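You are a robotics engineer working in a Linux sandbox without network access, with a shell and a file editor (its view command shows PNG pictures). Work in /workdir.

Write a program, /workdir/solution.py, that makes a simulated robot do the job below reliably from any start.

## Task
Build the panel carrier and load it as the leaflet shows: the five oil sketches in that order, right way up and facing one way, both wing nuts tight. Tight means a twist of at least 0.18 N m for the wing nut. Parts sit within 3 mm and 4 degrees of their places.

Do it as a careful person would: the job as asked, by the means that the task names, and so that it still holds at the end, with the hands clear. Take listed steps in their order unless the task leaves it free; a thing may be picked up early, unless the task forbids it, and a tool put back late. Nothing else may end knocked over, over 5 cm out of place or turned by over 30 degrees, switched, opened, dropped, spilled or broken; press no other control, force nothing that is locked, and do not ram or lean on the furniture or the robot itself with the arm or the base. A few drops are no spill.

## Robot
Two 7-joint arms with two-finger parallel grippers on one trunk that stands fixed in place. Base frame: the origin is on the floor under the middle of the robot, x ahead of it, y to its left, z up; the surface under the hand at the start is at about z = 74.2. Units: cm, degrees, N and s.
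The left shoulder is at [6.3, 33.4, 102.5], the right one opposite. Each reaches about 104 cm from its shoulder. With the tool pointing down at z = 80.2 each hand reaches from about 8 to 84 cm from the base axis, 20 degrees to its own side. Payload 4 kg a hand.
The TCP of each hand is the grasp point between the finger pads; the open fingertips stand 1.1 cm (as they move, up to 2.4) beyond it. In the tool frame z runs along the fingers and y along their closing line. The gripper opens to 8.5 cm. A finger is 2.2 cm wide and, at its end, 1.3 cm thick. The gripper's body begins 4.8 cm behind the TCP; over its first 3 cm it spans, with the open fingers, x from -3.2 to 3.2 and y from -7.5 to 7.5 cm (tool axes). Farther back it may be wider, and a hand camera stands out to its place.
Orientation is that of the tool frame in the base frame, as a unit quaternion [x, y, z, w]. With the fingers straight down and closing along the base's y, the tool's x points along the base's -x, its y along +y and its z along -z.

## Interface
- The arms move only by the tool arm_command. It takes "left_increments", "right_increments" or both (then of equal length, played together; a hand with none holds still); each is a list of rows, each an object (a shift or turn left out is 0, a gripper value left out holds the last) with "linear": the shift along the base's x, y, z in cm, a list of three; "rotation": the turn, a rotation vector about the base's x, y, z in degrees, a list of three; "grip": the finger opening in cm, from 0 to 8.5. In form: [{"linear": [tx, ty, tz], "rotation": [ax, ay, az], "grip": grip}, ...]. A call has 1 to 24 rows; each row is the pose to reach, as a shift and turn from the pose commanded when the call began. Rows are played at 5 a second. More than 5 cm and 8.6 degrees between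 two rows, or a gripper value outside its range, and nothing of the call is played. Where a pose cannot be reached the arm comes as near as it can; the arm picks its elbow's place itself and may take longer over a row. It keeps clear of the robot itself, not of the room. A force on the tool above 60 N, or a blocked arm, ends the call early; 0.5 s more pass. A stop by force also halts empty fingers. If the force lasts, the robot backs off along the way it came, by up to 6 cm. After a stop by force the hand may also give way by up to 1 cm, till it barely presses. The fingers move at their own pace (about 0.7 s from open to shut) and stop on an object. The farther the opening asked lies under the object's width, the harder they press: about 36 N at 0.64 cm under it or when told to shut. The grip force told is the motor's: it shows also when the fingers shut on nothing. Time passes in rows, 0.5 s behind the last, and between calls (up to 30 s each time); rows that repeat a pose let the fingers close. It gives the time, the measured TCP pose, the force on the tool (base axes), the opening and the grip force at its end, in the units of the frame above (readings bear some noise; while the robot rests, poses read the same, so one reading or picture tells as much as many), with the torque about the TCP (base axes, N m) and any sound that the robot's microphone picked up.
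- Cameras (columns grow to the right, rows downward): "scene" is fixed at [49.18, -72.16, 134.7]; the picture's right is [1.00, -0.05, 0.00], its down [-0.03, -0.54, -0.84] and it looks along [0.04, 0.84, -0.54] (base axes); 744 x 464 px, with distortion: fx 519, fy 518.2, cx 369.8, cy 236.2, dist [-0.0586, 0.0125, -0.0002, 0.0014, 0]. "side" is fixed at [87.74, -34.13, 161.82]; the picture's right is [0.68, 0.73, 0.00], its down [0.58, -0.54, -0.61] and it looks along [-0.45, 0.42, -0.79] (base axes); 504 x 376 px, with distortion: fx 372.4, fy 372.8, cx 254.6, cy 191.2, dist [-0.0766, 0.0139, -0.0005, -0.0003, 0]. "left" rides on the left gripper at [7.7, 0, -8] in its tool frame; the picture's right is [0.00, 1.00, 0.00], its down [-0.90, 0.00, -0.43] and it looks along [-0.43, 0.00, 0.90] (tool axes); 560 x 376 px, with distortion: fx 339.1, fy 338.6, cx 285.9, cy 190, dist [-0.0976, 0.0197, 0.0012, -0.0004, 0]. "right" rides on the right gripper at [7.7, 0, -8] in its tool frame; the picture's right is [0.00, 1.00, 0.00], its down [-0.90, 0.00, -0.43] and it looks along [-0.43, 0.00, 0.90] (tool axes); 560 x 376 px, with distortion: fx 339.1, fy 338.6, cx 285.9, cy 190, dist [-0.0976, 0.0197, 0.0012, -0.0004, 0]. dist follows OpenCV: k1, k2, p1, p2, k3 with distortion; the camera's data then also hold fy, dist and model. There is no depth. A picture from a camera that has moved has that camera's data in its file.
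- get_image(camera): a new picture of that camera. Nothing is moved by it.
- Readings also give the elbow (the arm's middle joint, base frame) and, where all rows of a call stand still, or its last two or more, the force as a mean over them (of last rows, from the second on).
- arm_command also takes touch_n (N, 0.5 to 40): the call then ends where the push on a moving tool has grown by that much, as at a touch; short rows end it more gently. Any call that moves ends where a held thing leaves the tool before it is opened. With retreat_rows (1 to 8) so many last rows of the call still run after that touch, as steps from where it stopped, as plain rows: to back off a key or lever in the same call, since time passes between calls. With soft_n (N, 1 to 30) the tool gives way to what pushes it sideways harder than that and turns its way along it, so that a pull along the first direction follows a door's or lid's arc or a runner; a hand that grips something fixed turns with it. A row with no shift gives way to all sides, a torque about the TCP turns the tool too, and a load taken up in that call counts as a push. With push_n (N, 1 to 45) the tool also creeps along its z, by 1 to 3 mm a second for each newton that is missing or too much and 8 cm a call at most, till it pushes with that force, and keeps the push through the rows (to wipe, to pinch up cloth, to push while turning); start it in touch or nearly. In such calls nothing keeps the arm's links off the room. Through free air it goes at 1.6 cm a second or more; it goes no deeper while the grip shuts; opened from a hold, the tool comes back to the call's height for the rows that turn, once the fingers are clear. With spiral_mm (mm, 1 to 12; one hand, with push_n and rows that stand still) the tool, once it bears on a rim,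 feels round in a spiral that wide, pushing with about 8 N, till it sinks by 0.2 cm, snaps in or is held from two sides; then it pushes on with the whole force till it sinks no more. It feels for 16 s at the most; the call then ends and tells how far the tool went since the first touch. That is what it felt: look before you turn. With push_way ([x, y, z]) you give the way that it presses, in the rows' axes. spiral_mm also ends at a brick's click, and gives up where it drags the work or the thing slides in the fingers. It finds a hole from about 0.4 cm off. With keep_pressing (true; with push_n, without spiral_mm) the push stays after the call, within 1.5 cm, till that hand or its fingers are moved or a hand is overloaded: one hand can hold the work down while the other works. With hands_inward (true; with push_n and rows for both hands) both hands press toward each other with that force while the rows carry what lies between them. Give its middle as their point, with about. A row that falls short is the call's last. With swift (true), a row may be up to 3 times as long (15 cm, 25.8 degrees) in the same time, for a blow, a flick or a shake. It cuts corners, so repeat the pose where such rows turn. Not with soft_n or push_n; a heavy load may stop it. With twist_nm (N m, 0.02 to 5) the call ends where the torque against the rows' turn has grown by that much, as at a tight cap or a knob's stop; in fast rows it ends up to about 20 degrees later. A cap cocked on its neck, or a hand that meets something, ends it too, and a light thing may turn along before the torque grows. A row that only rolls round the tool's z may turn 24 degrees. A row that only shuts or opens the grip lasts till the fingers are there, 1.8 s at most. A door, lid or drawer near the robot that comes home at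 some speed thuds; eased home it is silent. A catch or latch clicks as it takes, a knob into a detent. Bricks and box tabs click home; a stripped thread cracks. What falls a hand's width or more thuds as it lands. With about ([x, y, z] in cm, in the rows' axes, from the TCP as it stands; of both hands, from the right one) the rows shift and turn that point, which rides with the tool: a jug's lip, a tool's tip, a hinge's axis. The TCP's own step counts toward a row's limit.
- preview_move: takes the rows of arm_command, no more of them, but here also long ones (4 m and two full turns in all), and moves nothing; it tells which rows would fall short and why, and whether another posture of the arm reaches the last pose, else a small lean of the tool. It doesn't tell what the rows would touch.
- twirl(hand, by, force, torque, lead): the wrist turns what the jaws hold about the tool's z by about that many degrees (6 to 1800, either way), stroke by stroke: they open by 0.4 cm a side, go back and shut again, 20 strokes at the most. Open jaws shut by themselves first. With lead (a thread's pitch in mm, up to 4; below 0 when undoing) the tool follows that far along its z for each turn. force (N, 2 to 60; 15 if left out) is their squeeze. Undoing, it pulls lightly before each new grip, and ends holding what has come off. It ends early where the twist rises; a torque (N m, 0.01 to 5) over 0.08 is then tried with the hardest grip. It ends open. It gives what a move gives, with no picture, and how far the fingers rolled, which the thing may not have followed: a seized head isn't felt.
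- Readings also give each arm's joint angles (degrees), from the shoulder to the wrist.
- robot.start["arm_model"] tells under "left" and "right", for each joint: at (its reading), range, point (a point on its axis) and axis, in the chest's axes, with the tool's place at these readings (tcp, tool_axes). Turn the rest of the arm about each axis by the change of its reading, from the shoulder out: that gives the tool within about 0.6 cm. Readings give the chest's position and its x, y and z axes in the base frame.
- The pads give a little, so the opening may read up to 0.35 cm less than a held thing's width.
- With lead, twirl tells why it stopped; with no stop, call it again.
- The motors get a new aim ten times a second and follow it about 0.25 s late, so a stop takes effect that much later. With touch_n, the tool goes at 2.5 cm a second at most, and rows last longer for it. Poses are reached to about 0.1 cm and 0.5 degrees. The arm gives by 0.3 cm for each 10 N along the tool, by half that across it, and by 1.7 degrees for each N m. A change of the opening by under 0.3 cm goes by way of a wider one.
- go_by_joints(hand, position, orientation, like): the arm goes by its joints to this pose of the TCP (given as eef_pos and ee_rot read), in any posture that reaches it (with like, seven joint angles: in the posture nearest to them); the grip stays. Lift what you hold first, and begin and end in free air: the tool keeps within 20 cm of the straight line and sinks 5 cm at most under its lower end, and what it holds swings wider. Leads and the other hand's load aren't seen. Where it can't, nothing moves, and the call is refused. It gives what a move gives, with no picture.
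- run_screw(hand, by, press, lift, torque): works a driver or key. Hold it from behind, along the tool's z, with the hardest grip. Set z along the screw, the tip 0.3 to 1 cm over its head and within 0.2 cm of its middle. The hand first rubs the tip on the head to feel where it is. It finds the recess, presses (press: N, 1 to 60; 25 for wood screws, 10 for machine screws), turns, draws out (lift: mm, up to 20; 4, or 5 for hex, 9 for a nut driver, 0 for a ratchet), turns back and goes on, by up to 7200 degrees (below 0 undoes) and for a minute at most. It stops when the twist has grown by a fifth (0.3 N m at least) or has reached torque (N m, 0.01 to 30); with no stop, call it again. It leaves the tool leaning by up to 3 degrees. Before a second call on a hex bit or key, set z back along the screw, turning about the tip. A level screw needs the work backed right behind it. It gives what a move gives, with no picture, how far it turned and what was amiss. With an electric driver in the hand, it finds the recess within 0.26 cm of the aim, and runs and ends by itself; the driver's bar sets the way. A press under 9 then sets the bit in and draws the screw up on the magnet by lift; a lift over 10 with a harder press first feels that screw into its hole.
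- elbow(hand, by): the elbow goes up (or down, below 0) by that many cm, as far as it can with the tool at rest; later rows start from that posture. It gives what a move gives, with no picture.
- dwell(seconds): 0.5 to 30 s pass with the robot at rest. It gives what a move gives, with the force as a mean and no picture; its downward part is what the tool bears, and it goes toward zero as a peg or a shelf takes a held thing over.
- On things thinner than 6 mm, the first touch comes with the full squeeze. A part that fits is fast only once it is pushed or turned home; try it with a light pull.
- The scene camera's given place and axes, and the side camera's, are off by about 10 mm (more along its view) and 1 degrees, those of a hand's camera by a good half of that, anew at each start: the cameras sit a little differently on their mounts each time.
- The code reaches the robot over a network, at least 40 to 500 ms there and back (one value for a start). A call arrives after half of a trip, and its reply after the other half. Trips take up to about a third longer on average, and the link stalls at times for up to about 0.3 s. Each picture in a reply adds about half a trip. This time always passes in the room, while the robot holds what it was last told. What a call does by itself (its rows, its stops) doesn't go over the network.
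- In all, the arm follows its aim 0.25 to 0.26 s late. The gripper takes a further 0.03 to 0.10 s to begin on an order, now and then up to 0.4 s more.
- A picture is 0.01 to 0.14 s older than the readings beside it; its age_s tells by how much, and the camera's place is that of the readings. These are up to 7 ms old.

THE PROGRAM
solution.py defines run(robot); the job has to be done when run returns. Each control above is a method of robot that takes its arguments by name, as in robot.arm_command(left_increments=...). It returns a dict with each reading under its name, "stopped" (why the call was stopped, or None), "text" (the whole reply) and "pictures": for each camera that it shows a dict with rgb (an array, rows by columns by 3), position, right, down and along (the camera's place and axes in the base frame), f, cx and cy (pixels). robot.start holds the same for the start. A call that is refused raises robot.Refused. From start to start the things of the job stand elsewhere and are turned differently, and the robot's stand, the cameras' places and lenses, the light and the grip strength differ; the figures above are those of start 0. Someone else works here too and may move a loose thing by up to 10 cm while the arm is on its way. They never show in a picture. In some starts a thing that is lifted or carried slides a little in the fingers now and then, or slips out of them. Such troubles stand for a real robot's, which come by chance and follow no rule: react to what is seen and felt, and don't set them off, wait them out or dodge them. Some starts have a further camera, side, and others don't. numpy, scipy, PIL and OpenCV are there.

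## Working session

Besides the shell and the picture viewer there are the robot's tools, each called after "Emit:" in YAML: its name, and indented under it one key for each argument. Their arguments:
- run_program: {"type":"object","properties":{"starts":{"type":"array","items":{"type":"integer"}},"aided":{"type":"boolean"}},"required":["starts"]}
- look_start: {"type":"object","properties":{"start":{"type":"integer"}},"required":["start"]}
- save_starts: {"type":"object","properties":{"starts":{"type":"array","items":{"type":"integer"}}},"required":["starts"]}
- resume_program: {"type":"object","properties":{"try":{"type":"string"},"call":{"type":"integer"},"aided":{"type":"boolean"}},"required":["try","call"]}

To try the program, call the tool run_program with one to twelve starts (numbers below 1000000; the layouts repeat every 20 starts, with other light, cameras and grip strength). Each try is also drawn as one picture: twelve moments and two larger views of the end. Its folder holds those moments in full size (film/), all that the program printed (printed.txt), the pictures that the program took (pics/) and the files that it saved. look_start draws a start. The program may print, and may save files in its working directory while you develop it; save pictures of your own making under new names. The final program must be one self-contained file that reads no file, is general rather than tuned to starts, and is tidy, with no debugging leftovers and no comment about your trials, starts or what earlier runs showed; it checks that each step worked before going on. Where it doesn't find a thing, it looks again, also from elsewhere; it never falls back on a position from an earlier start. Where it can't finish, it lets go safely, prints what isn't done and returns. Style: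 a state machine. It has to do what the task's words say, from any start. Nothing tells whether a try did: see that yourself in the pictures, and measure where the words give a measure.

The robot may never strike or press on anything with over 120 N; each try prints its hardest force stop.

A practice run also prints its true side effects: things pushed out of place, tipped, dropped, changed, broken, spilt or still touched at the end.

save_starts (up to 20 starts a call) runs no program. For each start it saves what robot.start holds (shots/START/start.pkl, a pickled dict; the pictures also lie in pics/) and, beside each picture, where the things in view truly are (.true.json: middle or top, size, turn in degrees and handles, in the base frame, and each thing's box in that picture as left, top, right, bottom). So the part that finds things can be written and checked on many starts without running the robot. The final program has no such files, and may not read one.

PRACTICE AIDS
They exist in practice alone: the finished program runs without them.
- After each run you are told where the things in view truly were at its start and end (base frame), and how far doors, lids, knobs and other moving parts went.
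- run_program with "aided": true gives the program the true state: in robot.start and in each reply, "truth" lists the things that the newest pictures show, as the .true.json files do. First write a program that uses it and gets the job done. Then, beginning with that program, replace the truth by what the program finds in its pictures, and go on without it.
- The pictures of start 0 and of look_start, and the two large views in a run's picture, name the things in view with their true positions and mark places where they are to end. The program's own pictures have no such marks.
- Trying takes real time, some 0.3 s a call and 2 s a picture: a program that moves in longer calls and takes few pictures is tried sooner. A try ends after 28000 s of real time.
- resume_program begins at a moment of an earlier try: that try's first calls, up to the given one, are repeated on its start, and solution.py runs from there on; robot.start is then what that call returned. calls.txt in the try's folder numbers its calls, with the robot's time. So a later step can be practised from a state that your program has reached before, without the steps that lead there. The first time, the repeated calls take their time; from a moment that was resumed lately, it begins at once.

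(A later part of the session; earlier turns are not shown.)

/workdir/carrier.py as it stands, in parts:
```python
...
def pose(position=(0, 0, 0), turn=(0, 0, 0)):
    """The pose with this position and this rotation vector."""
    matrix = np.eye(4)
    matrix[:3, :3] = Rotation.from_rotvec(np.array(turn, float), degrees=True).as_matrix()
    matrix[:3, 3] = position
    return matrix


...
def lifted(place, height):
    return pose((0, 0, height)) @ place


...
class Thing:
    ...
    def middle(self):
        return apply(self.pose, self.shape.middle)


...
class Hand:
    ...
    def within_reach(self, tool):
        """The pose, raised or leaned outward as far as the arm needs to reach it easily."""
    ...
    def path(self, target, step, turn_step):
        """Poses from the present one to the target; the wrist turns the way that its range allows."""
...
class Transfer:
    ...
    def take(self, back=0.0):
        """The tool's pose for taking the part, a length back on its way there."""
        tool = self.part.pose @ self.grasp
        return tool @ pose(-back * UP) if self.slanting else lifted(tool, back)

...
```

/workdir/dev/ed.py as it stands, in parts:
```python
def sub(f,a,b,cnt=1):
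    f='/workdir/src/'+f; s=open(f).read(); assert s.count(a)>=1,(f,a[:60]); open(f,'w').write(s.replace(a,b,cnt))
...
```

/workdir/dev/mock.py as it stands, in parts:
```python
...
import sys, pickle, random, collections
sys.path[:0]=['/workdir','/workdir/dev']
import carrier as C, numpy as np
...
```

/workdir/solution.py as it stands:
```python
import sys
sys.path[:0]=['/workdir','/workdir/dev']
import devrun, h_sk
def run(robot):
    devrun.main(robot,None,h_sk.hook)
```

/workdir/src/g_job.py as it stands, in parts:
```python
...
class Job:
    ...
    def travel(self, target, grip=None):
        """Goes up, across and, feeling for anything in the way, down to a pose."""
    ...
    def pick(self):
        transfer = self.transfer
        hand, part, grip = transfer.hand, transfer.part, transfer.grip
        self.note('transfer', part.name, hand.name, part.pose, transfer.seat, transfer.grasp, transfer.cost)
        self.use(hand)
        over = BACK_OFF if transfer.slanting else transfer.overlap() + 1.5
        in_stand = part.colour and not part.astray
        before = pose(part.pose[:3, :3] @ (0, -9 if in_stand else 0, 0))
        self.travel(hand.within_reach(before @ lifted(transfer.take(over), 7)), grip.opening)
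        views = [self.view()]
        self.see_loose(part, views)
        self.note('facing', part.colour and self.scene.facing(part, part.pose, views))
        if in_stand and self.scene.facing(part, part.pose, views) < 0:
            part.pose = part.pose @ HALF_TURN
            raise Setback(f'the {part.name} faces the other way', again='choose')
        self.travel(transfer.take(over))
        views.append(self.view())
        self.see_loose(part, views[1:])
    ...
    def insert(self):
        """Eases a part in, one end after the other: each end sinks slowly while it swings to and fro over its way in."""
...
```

Emit:
run_program:
  starts: [11,28,24,14]
  aided: true

```text
start 11: the program ran to its end; ended at 791 s after 312 calls; force stops 0; side effects: sketch green on the floor; picture: runs/063_start11/film.png
truly, at the start (base frame, cm): carrier base middle [51.4, -9.1, 81.3], turned -66.0 degrees; grooved end board middle [54.8, 16.9, 79.6], turned 80.0 degrees; grooved end board middle [47.1, 23.3, 79.6], turned -92.0 degrees; purple oil sketch middle [50.6, -30.6, 79.8], turned -90.0 degrees; blue oil sketch middle [61.8, -30.5, 79.8], turned -90.0 degrees; green oil sketch middle [45.0, -30.6, 79.8], turned -90.0 degrees; yellow oil sketch middle [67.4, -30.5, 79.8], turned -90.0 degrees; red oil sketch middle [56.2, -30.6, 79.8], turned -90.0 degrees; carrying handle middle [50.0, 30.6, 76.7], turned 11.0 degrees; wing nut middle [71.2, 3.3, 75.3], turned -7.0 degrees; wing nut middle [65.4, -5.5, 75.3], turned -63.0 degrees; slotted drying stand middle [56.2, -30.6, 75.4], turned -90.0 degrees
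truly, at the end (base frame, cm): carrier base middle [51.5, -9.1, 81.3], turned -66.0 degrees; grooved end board middle [48.1, -1.6, 81.0], turned 115.0 degrees; grooved end board middle [55.0, -16.5, 81.0], turned -66.0 degrees; purple oil sketch middle [50.5, -30.3, 81.0], turned -180.0 degrees; blue oil sketch middle [61.5, -30.4, 79.8], turned -90.0 degrees; green oil sketch middle [1.3, -26.5, 3.8], turned -116.0 degrees; yellow oil sketch middle [67.1, -30.5, 79.8], turned -90.0 degrees; red oil sketch middle [56.1, -30.6, 79.8], turned -90.0 degrees; carrying handle middle [50.0, 30.6, 76.7], turned 11.0 degrees; wing nut middle [71.2, 3.3, 75.3], turned -7.0 degrees; wing nut middle [65.4, -5.5, 75.3], turned -63.0 degrees
carry: the purple left the fingers
rescue: no way was found to get at the purple
carry: the green left the fingers
search: the green was not found nearby
survey: the green was not found
survey: the green was not found
dev stop

start 28: the program ran to its end; ended at 1340 s after 567 calls; force stops 0; side effects: none; picture: runs/063_start28/film.png
truly, at the start (base frame, cm): carrier base middle [48.1, -9.4, 81.3], turned -87.0 degrees; grooved end board middle [44.4, 10.6, 79.6], turned 88.0 degrees; grooved end board middle [44.8, 26.5, 79.6], turned -71.0 degrees; purple oil sketch middle [46.9, -31.7, 79.8], turned -78.0 degrees; blue oil sketch middle [57.9, -29.3, 79.8], turned -78.0 degrees; green oil sketch middle [41.4, -32.9, 79.8], turned -78.0 degrees; yellow oil sketch middle [63.3, -28.1, 79.8], turned -78.0 degrees; red oil sketch middle [52.4, -30.5, 79.8], turned -78.0 degrees; carrying handle middle [58.6, 8.4, 76.7], turned 89.0 degrees; wing nut middle [63.7, -0.1, 75.3], turned -137.0 degrees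; wing nut middle [61.2, -11.0, 75.3], turned 117.0 degrees; slotted drying stand middle [52.4, -30.5, 75.4], turned -78.0 degrees; leaflet middle [85.0, -7.8, 87.5], turned -98.0 degrees
truly, at the end (base frame, cm): carrier base middle [48.1, -9.2, 81.3], turned -87.0 degrees; grooved end board middle [48.6, -17.5, 81.0], turned -87.0 degrees; grooved end board middle [47.7, -1.0, 81.0], turned 93.0 degrees; purple oil sketch middle [48.9, -9.2, 78.9], turned -87.0 degrees; blue oil sketch middle [57.6, -29.5, 79.8], turned -77.0 degrees; green oil sketch middle [41.2, -33.0, 79.8], turned -77.0 degrees; yellow oil sketch middle [63.0, -28.0, 79.8], turned -77.0 degrees; red oil sketch middle [52.1, -30.5, 79.8], turned -77.0 degrees; carrying handle middle [58.6, 8.4, 76.7], turned 89.0 degrees; wing nut middle [63.7, -0.1, 75.3], turned -137.0 degrees; wing nut middle [62.5, -9.1, 75.0], turned 163.0 degrees
carry: the purple left the fingers
rescue: no way was found to get at the purple
carry: the blue left the fingers
seat: the blue did not go home
seat: the blue did not go home
seat: the blue did not go home
seat: the blue did not go home
seat: the blue did not go home
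seat: the blue did not go home
seat: the blue did not go home
seat: the blue did not go home
seat: the blue did not go home
seat: the blue did not go home
Not done: handle not fitted, red not fitted, yellow not fitted, green not fitted, blue not fitted, purple not fitted, nut not fitted, nut not fitted

start 24: the program ran to its end; ended at 607 s after 280 calls; force stops 0; side effects: none; picture: runs/063_start24/film.png
truly, at the start (base frame, cm): carrier base middle [45.1, 3.9, 81.3], turned 180.0 degrees; grooved end board middle [46.4, 22.8, 79.6], turned 63.0 degrees; grooved end board middle [49.6, 38.5, 79.6], turned -69.0 degrees; purple oil sketch middle [46.0, -26.0, 79.8], turned -94.0 degrees; blue oil sketch middle [57.2, -26.7, 79.8], turned -94.0 degrees; green oil sketch middle [40.4, -25.6, 79.8], turned -94.0 degrees; yellow oil sketch middle [62.8, -27.1, 79.8], turned -94.0 degrees; red oil sketch middle [51.6, -26.4, 79.8], turned -94.0 degrees; carrying handle middle [64.0, 31.9, 76.7], turned -91.0 degrees; wing nut middle [58.2, 16.5, 75.3], turned -58.0 degrees; wing nut middle [61.2, -9.7, 75.3], turned -42.0 degrees; slotted drying stand middle [51.6, -26.4, 75.4], turned -94.0 degrees
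truly, at the end (base frame, cm): carrier base middle [45.1, 4.0, 81.3], turned -180.0 degrees; grooved end board middle [53.4, 4.1, 81.0], turned 0.0 degrees; grooved end board middle [36.9, 4.0, 81.0], turned -180.0 degrees; purple oil sketch middle [46.6, -6.9, 75.5], turned 41.0 degrees; blue oil sketch middle [48.9, -10.2, 75.5], turned -141.0 degrees; green oil sketch middle [37.9, -14.3, 75.3], turned -148.0 degrees; yellow oil sketch middle [54.4, -12.0, 76.2], turned -152.0 degrees; red oil sketch middle [56.2, -13.4, 77.0], turned -120.0 degrees; carrying handle middle [64.0, 31.9, 76.7], turned -91.0 degrees; wing nut middle [58.2, 16.5, 75.3], turned -58.0 degrees; wing nut middle [61.2, -9.8, 75.4], turned -42.0 degrees
carry: the purple left the fingers
rescue: no way was found to get at the purple
carry: the blue left the fingers
rescue: no way was found to get at the blue
carry: the green left the fingers
rescue: no way was found to get at the green
carry: the yellow left the fingers
rescue: no way was found to get at the yellow
carry: the red left the fingers
rescue: no way was found to get at the red
Not done: handle not fitted, red not fitted, yellow not fitted, green not fitted, blue not fitted, purple not fitted, nut not fitted, nut not fitted

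start 14: the program ran to its end; ended at 890 s after 328 calls; force stops 0; side effects: none; picture: runs/063_start14/film.png
truly, at the start (base frame, cm): carrier base middle [32.5, -2.0, 81.3], turned 91.0 degrees; grooved end board middle [25.6, 14.0, 79.6], turned 93.0 degrees; grooved end board middle [41.9, 14.3, 79.6], turned -112.0 degrees; purple oil sketch middle [30.2, -30.6, 79.8], turned -81.0 degrees; blue oil sketch middle [41.3, -28.8, 79.8], turned -81.0 degrees; green oil sketch middle [24.7, -31.5, 79.8], turned -81.0 degrees; yellow oil sketch middle [46.8, -27.9, 79.8], turned -81.0 degrees; red oil sketch middle [35.7, -29.7, 79.8], turned -81.0 degrees; carrying handle middle [51.4, 18.0, 76.7], turned 94.0 degrees; wing nut middle [44.7, 3.2, 75.3], turned -65.0 degrees; wing nut middle [51.7, -2.4, 75.3], turned -169.0 degrees; slotted drying stand middle [35.7, -29.7, 75.4], turned -81.0 degrees; leaflet middle [69.8, -7.2, 87.5], turned -103.0 degrees
truly, at the end (base frame, cm): carrier base middle [32.5, -2.0, 81.3], turned 91.0 degrees; grooved end board middle [32.4, 6.2, 81.0], turned 92.0 degrees; grooved end board middle [32.8, -10.1, 81.0], turned -89.0 degrees; purple oil sketch middle [36.6, -1.8, 81.0], turned -89.0 degrees; blue oil sketch middle [51.0, -1.3, 76.7], turned -52.0 degrees; green oil sketch middle [24.6, -31.5, 79.8], turned -81.0 degrees; yellow oil sketch middle [46.7, -27.9, 79.8], turned -81.0 degrees; red oil sketch middle [35.7, -29.7, 79.8], turned -81.0 degrees; carrying handle middle [51.4, 18.0, 76.7], turned 94.0 degrees; wing nut middle [44.7, 3.2, 75.3], turned -65.0 degrees; wing nut middle [51.7, -2.4, 75.3], turned -169.0 degrees; slotted drying stand middle [35.7, -29.7, 75.4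], turned -81.0 degrees
carry: the purple left the fingers
carry: the blue left the fingers
rescue: no way was found to get at the blue
pick: a move was stopped: fell short
pick: a move was stopped: fell short
pick: a move was stopped: fell short
dev stop
```

```bash
cd /workdir; for s in 11 28 24 14; do echo == $s; grep -E "INJECTED|SETBACK|ABANDON| search |transfer (pur|blu|gre|yel|red)" runs/063_start$s/log.txt | grep -v "== search" | cut -c1-175 | head -22; done
```

```text
== 11
77 p26 transfer purple right [50.73 -30.62 74.80 | 0.0 0.0 -89.5] [0.00 4.00 1.70 | 0.0 0.0 0.0] [-0.07 0.00 9.07 | 0.0 175.0 0.0] 0.40
94 p30 INJECTED purple 0.52 [53.04 -19.06 92.32 | 0.1 0.1 -77.5] [([51.3, -30.3, 81.3], -180.0, 90)]
94 p30 SETBACK carry the purple left the fingers
104 p34 search purple [51.88 -25.30 81.68 | 34.6 106.2 -106.4] [ 51.9 -30.3  81.7] astray far
112 p38 search purple [51.43 -25.29 81.24 | 35.4 105.9 -105.9] [ 51.44 -30.29  81.24] astray 
112 p38 SETBACK rescue no way was found to get at the purple
120 p42 search purple [51.90 -25.22 81.47 | 35.7 105.1 -106.6] [ 51.88 -30.21  81.54] astray 
120 p42 ABANDONED purple
120 p42 transfer blue right [61.95 -30.53 74.80 | 0.0 0.0 -89.6] [61.95 -30.53 74.80 | 0.0 0.0 -89.6] [4.10 -0.00 9.97 | -179.8 0.0 7.9] 4.43
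146 p48 search blue [61.93 -30.48 74.80 | 0.0 0.0 -89.7] [ 61.93 -30.48  79.8 ]  
146 p48 transfer blue right [61.93 -30.48 74.80 | 0.0 0.0 -89.7] [62.03 -30.52 74.80 | 0.0 0.0 -89.7] [4.10 -0.00 9.97 | -179.8 0.0 7.9] 4.43
173 p54 search blue [61.91 -30.60 74.80 | 0.0 0.0 -89.7] [ 61.91 -30.6   79.8 ]  
173 p54 transfer blue right [61.91 -30.60 74.80 | 0.0 0.0 -89.7] [61.60 -30.54 74.80 | 0.0 0.0 -89.7] [6.49 -0.00 9.19 | -166.3 0.0 68.9] 6.94
200 p60 search blue [61.92 -30.57 74.80 | 0.0 0.0 -89.6] [ 61.92 -30.57  79.8 ]  
200 p60 transfer blue right [61.92 -30.57 74.80 | 0.0 0.0 -89.6] [61.62 -30.53 74.80 | 0.0 0.0 -89.7] [6.49 -0.00 9.19 | -166.3 0.0 68.9] 6.95
227 p66 search blue [61.92 -30.42 74.80 | 0.0 0.0 -89.7] [ 61.92 -30.42  79.8 ]  
227 p66 ABANDONED blue
227 p66 transfer green right [44.78 -30.64 74.80 | 0.0 0.0 -89.7] [0.00 0.00 1.70 | 0.0 0.0 0.0] [-0.07 0.00 9.07 | 0.0 175.0 0.0] 0.39
243 p70 INJECTED green 0.49 [47.35 -22.60 92.25 | 0.4 0.3 -80.8] [([1.3, -26.4, 3.8], -117.0, 80)]
243 p70 SETBACK carry the green left the fingers
253 p74 SETBACK search the green was not found nearby
282 p88 SETBACK survey the green was not found
== 28
81 p26 transfer purple right [46.90 -31.66 74.80 | 0.0 0.0 -77.6] [0.00 4.00 1.70 | 0.0 0.0 0.0] [0.07 -0.00 9.07 | -179.8 0.0 7.9] 0.19
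99 p30 INJECTED purple 0.78 [45.04 -14.16 92.06 | -0.1 -3.2 53.7] [([48.9, -9.3, 79.0], -87.0, 90)]
99 p30 SETBACK carry the purple left the fingers
109 p34 search purple [43.98 -9.41 78.98 | -54.5 76.5 -51.5] [48.98 -9.2  79.  ] astray 
109 p34 SETBACK rescue no way was found to get at the purple
117 p38 search purple [44.04 -9.47 78.93 | -54.4 77.6 -50.6] [49.04 -9.27 78.88] astray 
117 p38 ABANDONED purple
117 p38 transfer blue right [57.92 -29.30 74.80 | 0.0 0.0 -77.6] [0.00 2.00 1.70 | 0.0 0.0 0.0] [0.07 -0.00 9.07 | -179.8 0.0 7.9] 0.21
134 p42 INJECTED blue 0.73 [50.41 -15.55 92.29 | -0.1 -3.7 38.3] [([56.4, -6.9, 80.4], -28.0, 84)]
134 p42 SETBACK carry the blue left the fingers
144 p46 search blue [53.69 -11.04 79.84 | -63.9 55.4 11.5] [56.47 -6.91 80.33] astray far
152 p50 search blue [53.58 -10.97 79.79 | -64.6 54.7 10.6] [56.34 -6.83 80.27] astray 
160 p54 search nut [62.26 -9.74 74.53 | -8.4 23.3 30.5] [62.63 -9.47 75.55] astray 
160 p54 transfer blue left [53.58 -10.97 79.79 | -64.6 54.7 10.6] [57.92 -29.30 74.80 | 0.0 0.0 -77.8] [-3.12 0.00 10.12 | 175.7 -0.0 39.0] 35.33
191 p60 search blue [57.97 -29.62 74.80 | 0.0 0.0 -77.9] [ 57.97 -29.62  79.8 ]  
191 p60 transfer blue right [57.97 -29.62 74.80 | 0.0 0.0 -77.9] [0.00 2.00 1.70 | 0.0 0.0 0.0] [0.07 -0.00 9.07 | -179.8 0.0 7.9] 0.21
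228 p69 SETBACK seat the blue did not go home
254 p75 SETBACK seat the blue did not go home
280 p81 SETBACK seat the blue did not go home
299 p85 search blue [57.78 -29.15 74.80 | 0.0 0.0 -77.2] [ 57.78 -29.15  79.8 ]  
299 p85 transfer blue right [57.78 -29.15 74.80 | 0.0 0.0 -77.2] [0.00 2.00 1.70 | 0.0 0.0 0.0] [0.07 -0.00 9.07 | -179.8 0.0 7.9] 0.21
337 p94 SETBACK seat the blue did not go home
== 24
78 p26 transfer purple right [45.95 -26.08 74.81 | -0.0 -0.0 -93.9] [0.00 4.00 1.70 | 0.0 0.0 0.0] [-0.07 0.00 9.07 | 0.0 175.0 0.0] 0.12
97 p30 INJECTED purple 0.52 [45.60 -14.27 92.42 | 1.3 0.4 -132.7] [([46.6, -7.0, 75.5], 42.0, 95)]
97 p30 SETBACK carry the purple left the fingers
107 p34 search purple [49.96 -10.74 75.05 | 42.5 -96.7 -110.2] [46.61 -7.06 75.53] astray 
107 p34 SETBACK rescue no way was found to get at the purple
115 p38 search purple [49.96 -10.73 75.09 | 42.7 -96.4 -110.4] [46.6  -7.06 75.58] astray 
115 p38 ABANDONED purple
115 p38 transfer blue right [57.17 -26.84 74.81 | -0.0 -0.0 -93.9] [0.00 2.00 1.70 | 0.0 0.0 0.0] [-0.07 0.00 9.07 | 0.0 175.0 0.0] 0.14
131 p42 INJECTED blue 0.48 [52.04 -13.69 91.91 | 1.8 0.7 -133.0] [([49.0, -10.1, 75.5], -141.0, 84)]
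131 p42 SETBACK carry the blue left the fingers
141 p46 search blue [52.16 -14.03 75.05 | 40.3 -98.2 -112.1] [ 48.98 -10.21  75.55] astray 
141 p46 SETBACK rescue no way was found to get at the blue
149 p50 search blue [52.18 -14.02 75.08 | 40.3 -98.2 -112.1] [ 49.   -10.19  75.58] astray 
149 p50 ABANDONED blue
149 p50 transfer green right [40.39 -25.69 74.81 | -0.0 -0.0 -94.0] [0.00 0.00 1.70 | 0.0 0.0 0.0] [-0.07 0.00 9.07 | 0.0 175.0 0.0] 0.11
165 p54 INJECTED green 0.39 [42.21 -14.83 92.18 | 1.1 0.7 -125.1] [([37.5, -13.8, 75.3], -143.0, 90)]
165 p54 SETBACK carry the green left the fingers
175 p58 search green [40.43 -17.82 75.53 | 44.6 -107.1 -109.6] [ 37.41 -13.84  75.42] astray 
175 p58 SETBACK rescue no way was found to get at the green
183 p62 search green [40.44 -17.85 75.47 | 44.1 -106.6 -110.0] [ 37.41 -13.87  75.4 ] astray 
183 p62 ABANDONED green
183 p62 transfer yellow right [62.78 -27.20 74.81 | -0.0 -0.0 -94.0] [0.00 -2.00 1.70 | 0.0 0.0 0.0] [-0.07 0.00 9.07 | 0.0 175.0 0.0] 0.17
== 14
80 p26 transfer purple left [30.02 -30.56 74.73 | 0.0 0.0 -80.5] [0.00 4.00 1.70 | 0.0 0.0 0.0] [-0.18 0.00 9.16 | 179.0 -0.0 18.8] 3.77
99 p30 INJECTED purple 0.32 [31.88 -21.98 92.11 | -0.1 0.0 -83.2] [([31.6, -19.9, 81.4], -84.0, 3)]
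99 p30 SETBACK carry the purple left the fingers
111 p34 search purple [31.53 -20.11 76.33 | -2.2 -2.2 -83.8] [ 31.52 -19.87  81.32] astray 
111 p34 transfer purple right [31.53 -20.11 76.33 | -2.2 -2.2 -83.8] [30.02 -30.56 74.73 | 0.0 0.0 99.3] [-0.10 0.00 9.97 | 0.0 175.0 0.0] 3.90
138 p40 search purple [30.04 -30.36 74.73 | 0.0 0.0 99.2] [ 30.04 -30.36  79.73]  
138 p40 transfer purple right [30.04 -30.36 74.73 | 0.0 0.0 99.2] [0.00 4.00 1.70 | 0.0 0.0 0.0] [-0.07 0.00 9.07 | 0.0 175.0 0.0] 4.53
173 p47 transfer blue right [41.08 -28.77 74.73 | 0.0 0.0 -80.7] [0.00 2.00 1.70 | 0.0 0.0 0.0] [-0.07 0.00 9.07 | 0.0 175.0 0.0] 0.26
189 p51 INJECTED blue 0.75 [36.34 -9.99 92.08 | 0.1 -0.0 -86.4] [([51.0, -1.3, 76.7], -52.0, 90)]
189 p51 SETBACK carry the blue left the fingers
199 p55 search blue [46.93 -4.35 76.65 | 47.2 96.0 95.7] [50.9  -1.31 76.64] astray far
207 p59 search blue [46.96 -4.35 76.74 | 47.4 96.0 95.8] [50.93 -1.3  76.72] astray 
217 p63 search nut [44.58 3.20 74.13 | 0.0 0.0 114.8] [44.58  3.2  75.25]  
226 p67 search nut [51.55 -2.37 74.13 | 0.0 0.0 10.7] [51.55 -2.37 75.25]  
226 p67 SETBACK rescue no way was found to get at the blue
234 p71 search blue [46.96 -4.35 76.73 | 47.4 96.0 95.7] [50.92 -1.31 76.71] astray 
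243 p75 search nut [44.59 3.21 74.13 | 0.0 0.0 114.7] [44.59  3.21 75.25]  
252 p79 search nut [51.55 -2.37 74.13 | 0.0 0.0 10.7] [51.55 -2.37 75.25]  
252 p79 ABANDONED blue
252 p79 transfer green left [24.53 -31.46 74.73 | 0.0 0.0 -80.5] [0.00 0.00 1.70 | 0.0 0.0 0.0] [-0.18 0.00 9.16 | 179.0 -0.0 18.8] 3.58
256 p79 SETBACK pick a move was stopped: fell short
289 p93 transfer green left [24.47 -31.48 74.73 | 0.0 0.0 -80.7] [0.00 0.00 1.70 | 0.0 0.0 0.0] [-0.18 0.00 9.16 | 179.0 -0.0 18.8] 18.59
```

```bash
cd /workdir; grep -E "FELL SHORT|transfer green" runs/063_start14/log.txt | cut -c1-260; grep -h "transfer" runs/0[0-5]*_start14/log.txt runs/*_start34/log.txt 2>/dev/null| cut -c1-170 | head -24; ls -d runs/*_start14 runs/*_start34; sed -n '/^252 p79 ABAND/,/^256 p79 SETBACK/p' runs/063_start14/log.txt | cut -c1-200; sed -n 250,260p runs/063_start14/calls.txt | cut -c1-250
```

```text
252 p79 transfer green left [24.53 -31.46 74.73 | 0.0 0.0 -80.5] [0.00 0.00 1.70 | 0.0 0.0 0.0] [-0.18 0.00 9.16 | 179.0 -0.0 18.8] 3.58
255 p79 FELL SHORT [15.62 -32.76 95.79 | 131.0 -111.0 13.8] [17.76 -20.23 98.04 | 136.1 -106.1 11.9] 64.98 181.17 [49.2, 35.9, -48.5, 82.3, 31.1, 64.2, -25.4] : [-158.0, -24.7, -84.2, 91.3, -24.9, 91.4, -39.4]
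256 p79 FELL SHORT [15.62 -32.76 95.79 | 131.0 -111.0 13.8] [17.80 -20.19 98.09 | 136.1 -105.9 12.0] 64.98 181.17 [49.1, 35.7, -48.6, 82.5, 31.1, 64.0, -25.4] : [-158.0, -24.7, -84.2, 91.3, -24.9, 91.4, -39.4]
289 p93 transfer green left [24.47 -31.48 74.73 | 0.0 0.0 -80.7] [0.00 0.00 1.70 | 0.0 0.0 0.0] [-0.18 0.00 9.16 | 179.0 -0.0 18.8] 18.59
290 p93 FELL SHORT [15.56 -32.75 95.79 | 130.8 -111.2 13.7] [16.67 -31.41 96.11 | 128.6 -113.9 13.2] 64.96 181.00 [78.4, 42.5, -4.0, 60.6, 2.6, 65.3, 1.2] angles: [-100.9, 31.0, -97.9, 91.5, 30.9, 92.8, 54.2]
291 p93 FELL SHORT [15.56 -32.75 95.79 | 130.8 -111.2 13.7] [16.70 -31.38 96.12 | 128.4 -113.9 13.2] 64.96 181.00 [78.3, 42.5, -4.0, 60.7, 2.6, 65.3, 1.3] angles: [-100.9, 31.0, -97.9, 91.5, 30.9, 92.8, 54.2]
324 p107 transfer green left [24.48 -31.45 74.73 | 0.0 0.0 -80.5] [0.00 0.00 1.70 | 0.0 0.0 0.0] [-0.18 0.00 9.16 | 179.0 -0.0 18.8] 33.58
326 p107 FELL SHORT [15.57 -32.76 95.79 | 131.1 -110.9 13.8] [17.01 -31.17 95.98 | 137.2 -103.4 12.1] 64.97 181.27 [95.6, 44.8, 34.2, 61.6, -27.0, 69.2, 9.4] nt angles: [-46.9, 4.2, -7.3, 92.1, 0.8, 83.6, -89.6]
327 p107 FELL SHORT [15.57 -32.76 95.79 | 131.1 -110.9 13.8] [17.03 -31.15 96.02 | 137.1 -103.1 12.2] 64.97 181.27 [95.6, 44.7, 34.3, 61.7, -27.1, 69.1, 9.3] nt angles: [-46.9, 4.2, -7.3, 92.1, 0.8, 83.6, -89.6]
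30 p14 transfer board left [41.79 14.24 74.12 | -0.0 0.0 -21.8] [8.22 0.00 1.20 | 0.0 0.0 90.0] [0.00 -0.00 9.77 | -180.0 0.0 0.0] 0.04
52 p20 transfer board right [25.52 13.94 74.13 | -0.0 0.0 -177.3] [-8.22 0.00 1.20 | 0.0 0.0 -90.0] [-0.00 0.00 9.77 | 0.0 180.0 0.0] 0.09
77 p26 transfer purple left [30.12 -30.58 74.73 | 0.4 -0.3 -80.4] [0.00 4.00 1.70 | 0.0 0.0 0.0] [3.01 -0.00 10.53 | 179.3 -0.0 15.7] 4.23
104 p32 transfer blue right [41.09 -28.78 74.72 | -0.0 0.0 -80.6] [0.00 2.00 1.70 | 0.0 0.0 0.0] [-1.50 0.00 10.38 | 0.0 180.0 0.0] 0.23
129 p38 transfer green left [24.54 -31.48 74.72 | -0.0 0.0 -80.5] [0.00 0.00 1.70 | 0.0 0.0 0.0] [3.01 -0.00 10.53 | 179.3 -0.0 15.7] 3.76
155 p44 transfer yellow right [46.66 -27.85 74.71 | -0.1 0.1 -80.7] [0.00 -2.00 1.70 | 0.0 0.0 0.0] [-1.50 0.00 10.38 | 0.0 180.0 0.0] 0.23
181 p50 transfer red right [35.60 -29.69 74.71 | -0.1 0.0 -80.6] [0.00 -4.00 1.70 | 0.0 0.0 0.0] [-1.50 0.00 10.38 | 0.0 180.0 0.0] 1.19
204 p56 transfer handle left [51.23 18.02 74.11 | -0.0 0.0 94.5] [0.00 0.00 12.06 | 0.0 0.0 180.0] [-1.70 0.00 2.51 | 0.0 180.0 0.0] 0.07
239 p62 transfer nut right [51.53 -2.38 74.14 | 0.0 0.0 10.8] [8.62 0.00 13.16 | -0.0 -0.0 -130.0] [0.00 -0.00 3.73 | -180.0 0.0 0.0] 0.36
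365 p75 transfer nut left [44.56 3.24 74.13 | 0.0 0.0 115.4] [-8.62 0.00 13.16 | 0.0 0.0 -40.0] [-0.00 0.00 3.73 | 0.0 180.0 0.0] 10.89
runs/006_start14
runs/021_start14
runs/022_start14
runs/041_start34
runs/042_start14
runs/063_start14
252 p79 ABANDONED blue
252 p79 == choose t=671 real=771
252 p79 == pick t=671 real=771
252 p79 transfer green left [24.53 -31.46 74.73 | 0.0 0.0 -80.5] [0.00 0.00 1.70 | 0.0 0.0 0.0] [-0.18 0.00 9.16 | 179.0 -0.0 18.8] 3.58
255 p79 FELL SHORT [15.62 -32.76 95.79 | 131.0 -111.0 13.8] [17.76 -20.23 98.04 | 136.1 -106.1 11.9] 64.98 181.17 [49.2, 35.9, -48.5, 82.3, 31.1, 64.2, -25.4] : [-158.0, -24.7, -84.2, 91.3, -24.9, 91.
right_elbow: [22.46, -24.94, 140.24]
left joints allow a turn about the tool's z of: [0.0, -190.0]
chest position: [0.0, -0.01, 102.48]
chest axes: [[1.0, 0.0, 0.0], [0.0, 1.0, 0.0], [0.0, 0.0, 1.0]]
256 p79 FELL SHORT [15.62 -32.76 95.79 | 131.0 -111.0 13.8] [17.80 -20.19 98.09 | 136.1 -105.9 12.0] 64.98 181.17 [49.1, 35.7, -48.6, 82.5, 31.1, 64.0, -25.4] : [-158.0, -24.7, -84.2, 91.3, -24.9, 91.
right_elbow: [22.46, -24.94, 140.24]
left joints allow a turn about the tool's z of: [0.0, -190.0]
chest position: [0.0, -0.01, 102.48]
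chest axes: [[1.0, 0.0, 0.0], [0.0, 1.0, 0.0], [0.0, 0.0, 1.0]]
256 p79 SETBACK pick a move was stopped: fell short
250 667.5 s get_image
251 671.2 s arm_command
252 671.5 s get_image
253 682.3 s arm_command
254 685.9 s arm_command
255 688.8 s arm_command
256 689.9 s arm_command
257 691.1 s arm_command
258 694.1 s arm_command
259 697.8 s arm_command
260 702.8 s go_by_joints
```

```bash
cd /workdir; cat > /tmp/e5.py <<'EOF'
import sys; sys.path.insert(0,'/workdir/dev')
from ed import *
sub('g_job.py',"""        before = pose(part.pose[:3, :3] @ (0, -9 if in_stand else 0, 0))
        self.travel(hand.within_reach(before @ lifted(transfer.take(over), 7)), grip.opening)
""","""        # A sketch is first seen from its front, or from its back if the front is close to the robot.
        aside = part.pose[:3, :3] @ (0, -9 if in_stand else 0, 0)
        aside *= 1 if part.middle[0] + aside[0] > 22 else -1
        self.travel(hand.within_reach(pose(aside) @ lifted(transfer.take(over), 7)), grip.opening)
""")
EOF
python /tmp/e5.py; sh dev/build.sh; cd dev; timeout 250 python -u mock.py 0.03 14 | tail -2; cd ..; cp -r src dev/src_v11; grep -n "SURVEYS" dev/devrun.py | cut -c1-160; sh dev/usedev.sh; cat solution.py
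```

```text
The carrier is built and loaded, and both nuts are tight.
14 376 {'survey': 1, 'choose': 13, 'pick': 12, 'lift': 12, 'carry': 13, 'thread_board': 2, 'seat': 8, 'release': 8, 'check': 8, 'gauge': 6, 'insert': 6, 'recover': 3, 'search': 3, 'start_nut': 2, 'straddle': 4, 'stroke': 12, 'finish': 1}
28:SURVEYS=3; LOG=None; R=None; T0=time.time()
66:        if self.surveys>=SURVEYS: print('dev stop'); return None
import sys
sys.path.insert(0,'/workdir/dev')
import devrun
def run(robot):
    devrun.main(robot)
```

Emit:
run_program:
  starts: [114,110,116,118]

```text
start 114: the program ran to its end; ended at 1161 s after 523 calls; force stops 0; side effects: none; picture: runs/064_start114/film.png
truly, at the start (base frame, cm): carrier base middle [32.5, -2.0, 81.3], turned 91.0 degrees; grooved end board middle [25.6, 14.0, 79.6], turned 93.0 degrees; grooved end board middle [41.9, 14.3, 79.6], turned -112.0 degrees; purple oil sketch middle [30.2, -30.6, 79.8], turned -81.0 degrees; blue oil sketch middle [41.3, -28.8, 79.8], turned -81.0 degrees; green oil sketch middle [24.7, -31.5, 79.8], turned -81.0 degrees; yellow oil sketch middle [46.8, -27.9, 79.8], turned -81.0 degrees; red oil sketch middle [35.7, -29.7, 79.8], turned -81.0 degrees; carrying handle middle [51.4, 18.0, 76.7], turned 94.0 degrees; wing nut middle [44.7, 3.2, 75.3], turned -65.0 degrees; wing nut middle [51.7, -2.4, 75.3], turned -169.0 degrees; slotted drying stand middle [35.7, -29.7, 75.4], turned -81.0 degrees; leaflet middle [69.8, -7.2, 87.5], turned -103.0 degrees
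truly, at the end (base frame, cm): carrier base middle [32.8, -1.9, 81.3], turned 90.0 degrees; grooved end board middle [32.9, 6.3, 80.9], turned 90.0 degrees; grooved end board middle [32.8, -10.1, 80.9], turned -90.0 degrees; purple oil sketch middle [36.9, -1.8, 81.0], turned -90.0 degrees; blue oil sketch middle [34.9, -1.8, 81.0], turned -90.0 degrees; green oil sketch middle [32.8, -1.8, 81.0], turned -90.0 degrees; yellow oil sketch middle [30.9, -1.8, 81.0], turned -90.0 degrees; red oil sketch middle [28.9, -1.8, 81.0], turned -90.0 degrees; carrying handle middle [32.8, -2.0, 88.9], turned 90.0 degrees; wing nut middle [32.8, 6.7, 88.7], turned 18.0 degrees; wing nut middle [32.8, -10.5, 88.7], turned -87.0 degrees; slotted drying stand middle [35.6, -29.7, 75.4], turned -81.0 degrees
The carrier is built and loaded, and both nuts are tight.

start 110: the program ran to its end; ended at 1370 s after 615 calls; force stops 0; side effects: none; picture: runs/064_start110/film.png
truly, at the start (base frame, cm): carrier base middle [48.1, -17.0, 81.3], turned -42.0 degrees; grooved end board middle [44.2, 0.4, 79.6], turned 116.0 degrees; grooved end board middle [46.5, 14.4, 79.6], turned -82.0 degrees; purple oil sketch middle [46.6, -41.1, 79.8], turned -93.0 degrees; blue oil sketch middle [57.8, -41.6, 79.8], turned -93.0 degrees; green oil sketch middle [41.0, -40.8, 79.8], turned -93.0 degrees; yellow oil sketch middle [63.4, -41.9, 79.8], turned -93.0 degrees; red oil sketch middle [52.2, -41.3, 79.8], turned -93.0 degrees; carrying handle middle [62.2, 23.3, 76.7], turned -75.0 degrees; wing nut middle [59.7, 0.4, 75.3], turned -39.0 degrees; wing nut middle [63.6, -22.2, 75.3], turned 131.0 degrees; slotted drying stand middle [52.2, -41.3,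 75.4], turned -93.0 degrees; leaflet middle [81.0, -1.9, 87.5], turned -83.0 degrees
truly, at the end (base frame, cm): carrier base middle [48.3, -17.0, 81.3], turned -41.0 degrees; grooved end board middle [42.2, -11.6, 80.9], turned 139.0 degrees; grooved end board middle [54.5, -22.4, 80.9], turned -41.0 degrees; purple oil sketch middle [51.0, -14.0, 81.0], turned -41.0 degrees; blue oil sketch middle [49.7, -15.5, 81.0], turned -41.0 degrees; green oil sketch middle [48.4, -17.0, 81.0], turned -41.0 degrees; yellow oil sketch middle [47.0, -18.5, 81.0], turned -41.0 degrees; red oil sketch middle [45.7, -20.0, 81.0], turned -41.0 degrees; carrying handle middle [48.3, -17.0, 88.9], turned -41.0 degrees; wing nut middle [41.8, -11.3, 88.7], turned 14.0 degrees; wing nut middle [54.7, -22.7, 88.7], turned -119.0 degrees; slotted drying stand middle [52.2, -41.3, 75.4], turned -93.0 degrees
insert: an end of the red did not go in
lift: the handle left the fingers
lift: the nut left the fingers
The carrier is built and loaded, and both nuts are tight.

start 116: the program ran to its end; ended at 1248 s after 608 calls; force stops 0; side effects: none; picture: runs/064_start116/film.png
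truly, at the start (base frame, cm): carrier base middle [49.0, 3.3, 81.3], turned -45.0 degrees; grooved end board middle [43.4, 20.6, 79.6], turned 90.0 degrees; grooved end board middle [57.3, 23.1, 79.6], turned -53.0 degrees; purple oil sketch middle [46.4, -31.4, 79.8], turned -64.0 degrees; blue oil sketch middle [56.5, -26.5, 79.8], turned -64.0 degrees; green oil sketch middle [41.4, -33.9, 79.8], turned -64.0 degrees; yellow oil sketch middle [61.6, -24.1, 79.8], turned -64.0 degrees; red oil sketch middle [51.5, -29.0, 79.8], turned -64.0 degrees; carrying handle middle [53.0, 40.2, 76.7], turned -11.0 degrees; wing nut middle [65.4, -0.1, 75.3], turned -56.0 degrees; wing nut middle [65.8, -8.7, 75.3], turned 18.0 degrees; slotted drying stand middle [51.5, -29.0, 75.4], turned -64.0 degrees; leaflet middle [82.4, 2.8, 87.5], turned -92.0 degrees
truly, at the end (base frame, cm): carrier base middle [49.4, 3.5, 81.3], turned -47.0 degrees; grooved end board middle [43.9, 9.6, 80.9], turned 133.0 degrees; grooved end board middle [55.0, -2.4, 80.9], turned -48.0 degrees; purple oil sketch middle [52.4, 6.2, 81.0], turned -48.0 degrees; blue oil sketch middle [51.0, 4.8, 81.0], turned -47.0 degrees; green oil sketch middle [49.5, 3.5, 81.0], turned -47.0 degrees; yellow oil sketch middle [48.0, 2.2, 81.0], turned -48.0 degrees; red oil sketch middle [46.5, 0.8, 81.0], turned -47.0 degrees; carrying handle middle [49.5, 3.6, 88.9], turned -47.0 degrees; wing nut middle [43.6, 9.9, 88.7], turned 107.0 degrees; wing nut middle [55.2, -2.8, 88.7], turned 98.0 degrees
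insert: an end of the blue did not go in
insert: an end of the blue did not go in
insert: an end of the green did not go in
pick: the handle is not where it was
The carrier is built and loaded, and both nuts are tight.

start 118: the program ran to its end; ended at 1149 s after 555 calls; force stops 0; side effects: none; picture: runs/064_start118/film.png
truly, at the start (base frame, cm): carrier base middle [46.6, 9.3, 81.3], turned -85.0 degrees; grooved end board middle [44.6, 29.1, 79.6], turned 87.0 degrees; grooved end board middle [48.9, 35.5, 79.6], turned -72.0 degrees; purple oil sketch middle [48.5, -19.7, 79.8], turned -76.0 degrees; blue oil sketch middle [59.4, -17.0, 79.8], turned -76.0 degrees; green oil sketch middle [43.1, -21.1, 79.8], turned -76.0 degrees; yellow oil sketch middle [64.8, -15.7, 79.8], turned -76.0 degrees; red oil sketch middle [54.0, -18.4, 79.8], turned -76.0 degrees; carrying handle middle [65.2, 29.2, 76.7], turned 96.0 degrees; wing nut middle [59.7, 5.9, 75.3], turned 9.0 degrees; wing nut middle [67.2, -2.0, 75.3], turned 81.0 degrees; slotted drying stand middle [54.0, -18.4, 75.4], turned -76.0 degrees; leaflet middle [84.8, 13.2, 87.5], turned -96.0 degrees
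truly, at the end (base frame, cm): carrier base middle [46.5, 9.3, 81.3], turned -85.0 degrees; grooved end board middle [45.9, 17.5, 80.9], turned 95.0 degrees; grooved end board middle [47.3, 1.1, 80.9], turned -85.0 degrees; purple oil sketch middle [50.6, 9.6, 81.0], turned -85.0 degrees; blue oil sketch middle [48.6, 9.5, 81.0], turned -85.0 degrees; green oil sketch middle [46.6, 9.2, 81.0], turned -85.0 degrees; yellow oil sketch middle [44.6, 9.2, 81.0], turned -85.0 degrees; red oil sketch middle [42.6, 9.0, 81.0], turned -85.0 degrees; carrying handle middle [46.6, 9.2, 88.9], turned 95.0 degrees; wing nut middle [45.8, 17.9, 88.7], turned 40.0 degrees; wing nut middle [47.3, 0.7, 88.7], turned 92.0 degrees
pick: the handle is not where it was
start_nut: the nut missed the rod
The carrier is built and loaded, and both nuts are tight.
```

```bash
cd /workdir; cat dev/final.sh; cat dev/build.sh; wc -l src/*.py; diff -rq src dev/src_v11; ls runs | tail -8
```

```text
cd /workdir; cat src/[a-z]_*.py | grep -v 'self\.note(' > solution.py; python -m py_compile solution.py && wc -l solution.py
cd /workdir; cat src/[a-z]_*.py > carrier.py
   210 src/a_geometry.py
    98 src/b_parts.py
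   433 src/c_vision.py
   183 src/d_hand.py
   261 src/e_scene.py
   159 src/e_stray.py
   407 src/f_plan.py
   727 src/g_job.py
  2478 total
063_start11
063_start14
063_start24
063_start28
064_start110
064_start114
064_start116
064_start118
```

```bash
cd /workdir; grep -n -i -E "did not go in|setback|retry|slip" runs/064_start116/log.txt | cut -c1-220 | head -20; echo ---; grep -n -i -E "did not go in|setback|retry|slip" runs/064_start110/log.txt | cut -c1-220 | head
```

```text
107:147 p41 SETBACK insert an end of the blue did not go in
117:165 p44 SETBACK insert an end of the blue did not go in
154:217 p54 SETBACK insert an end of the green did not go in
229:317 p74 SETBACK pick the handle is not where it was
---
186:251 p66 SETBACK insert an end of the red did not go in
215:290 p73 SETBACK lift the handle left the fingers
338:488 p101 SETBACK lift the nut left the fingers
```

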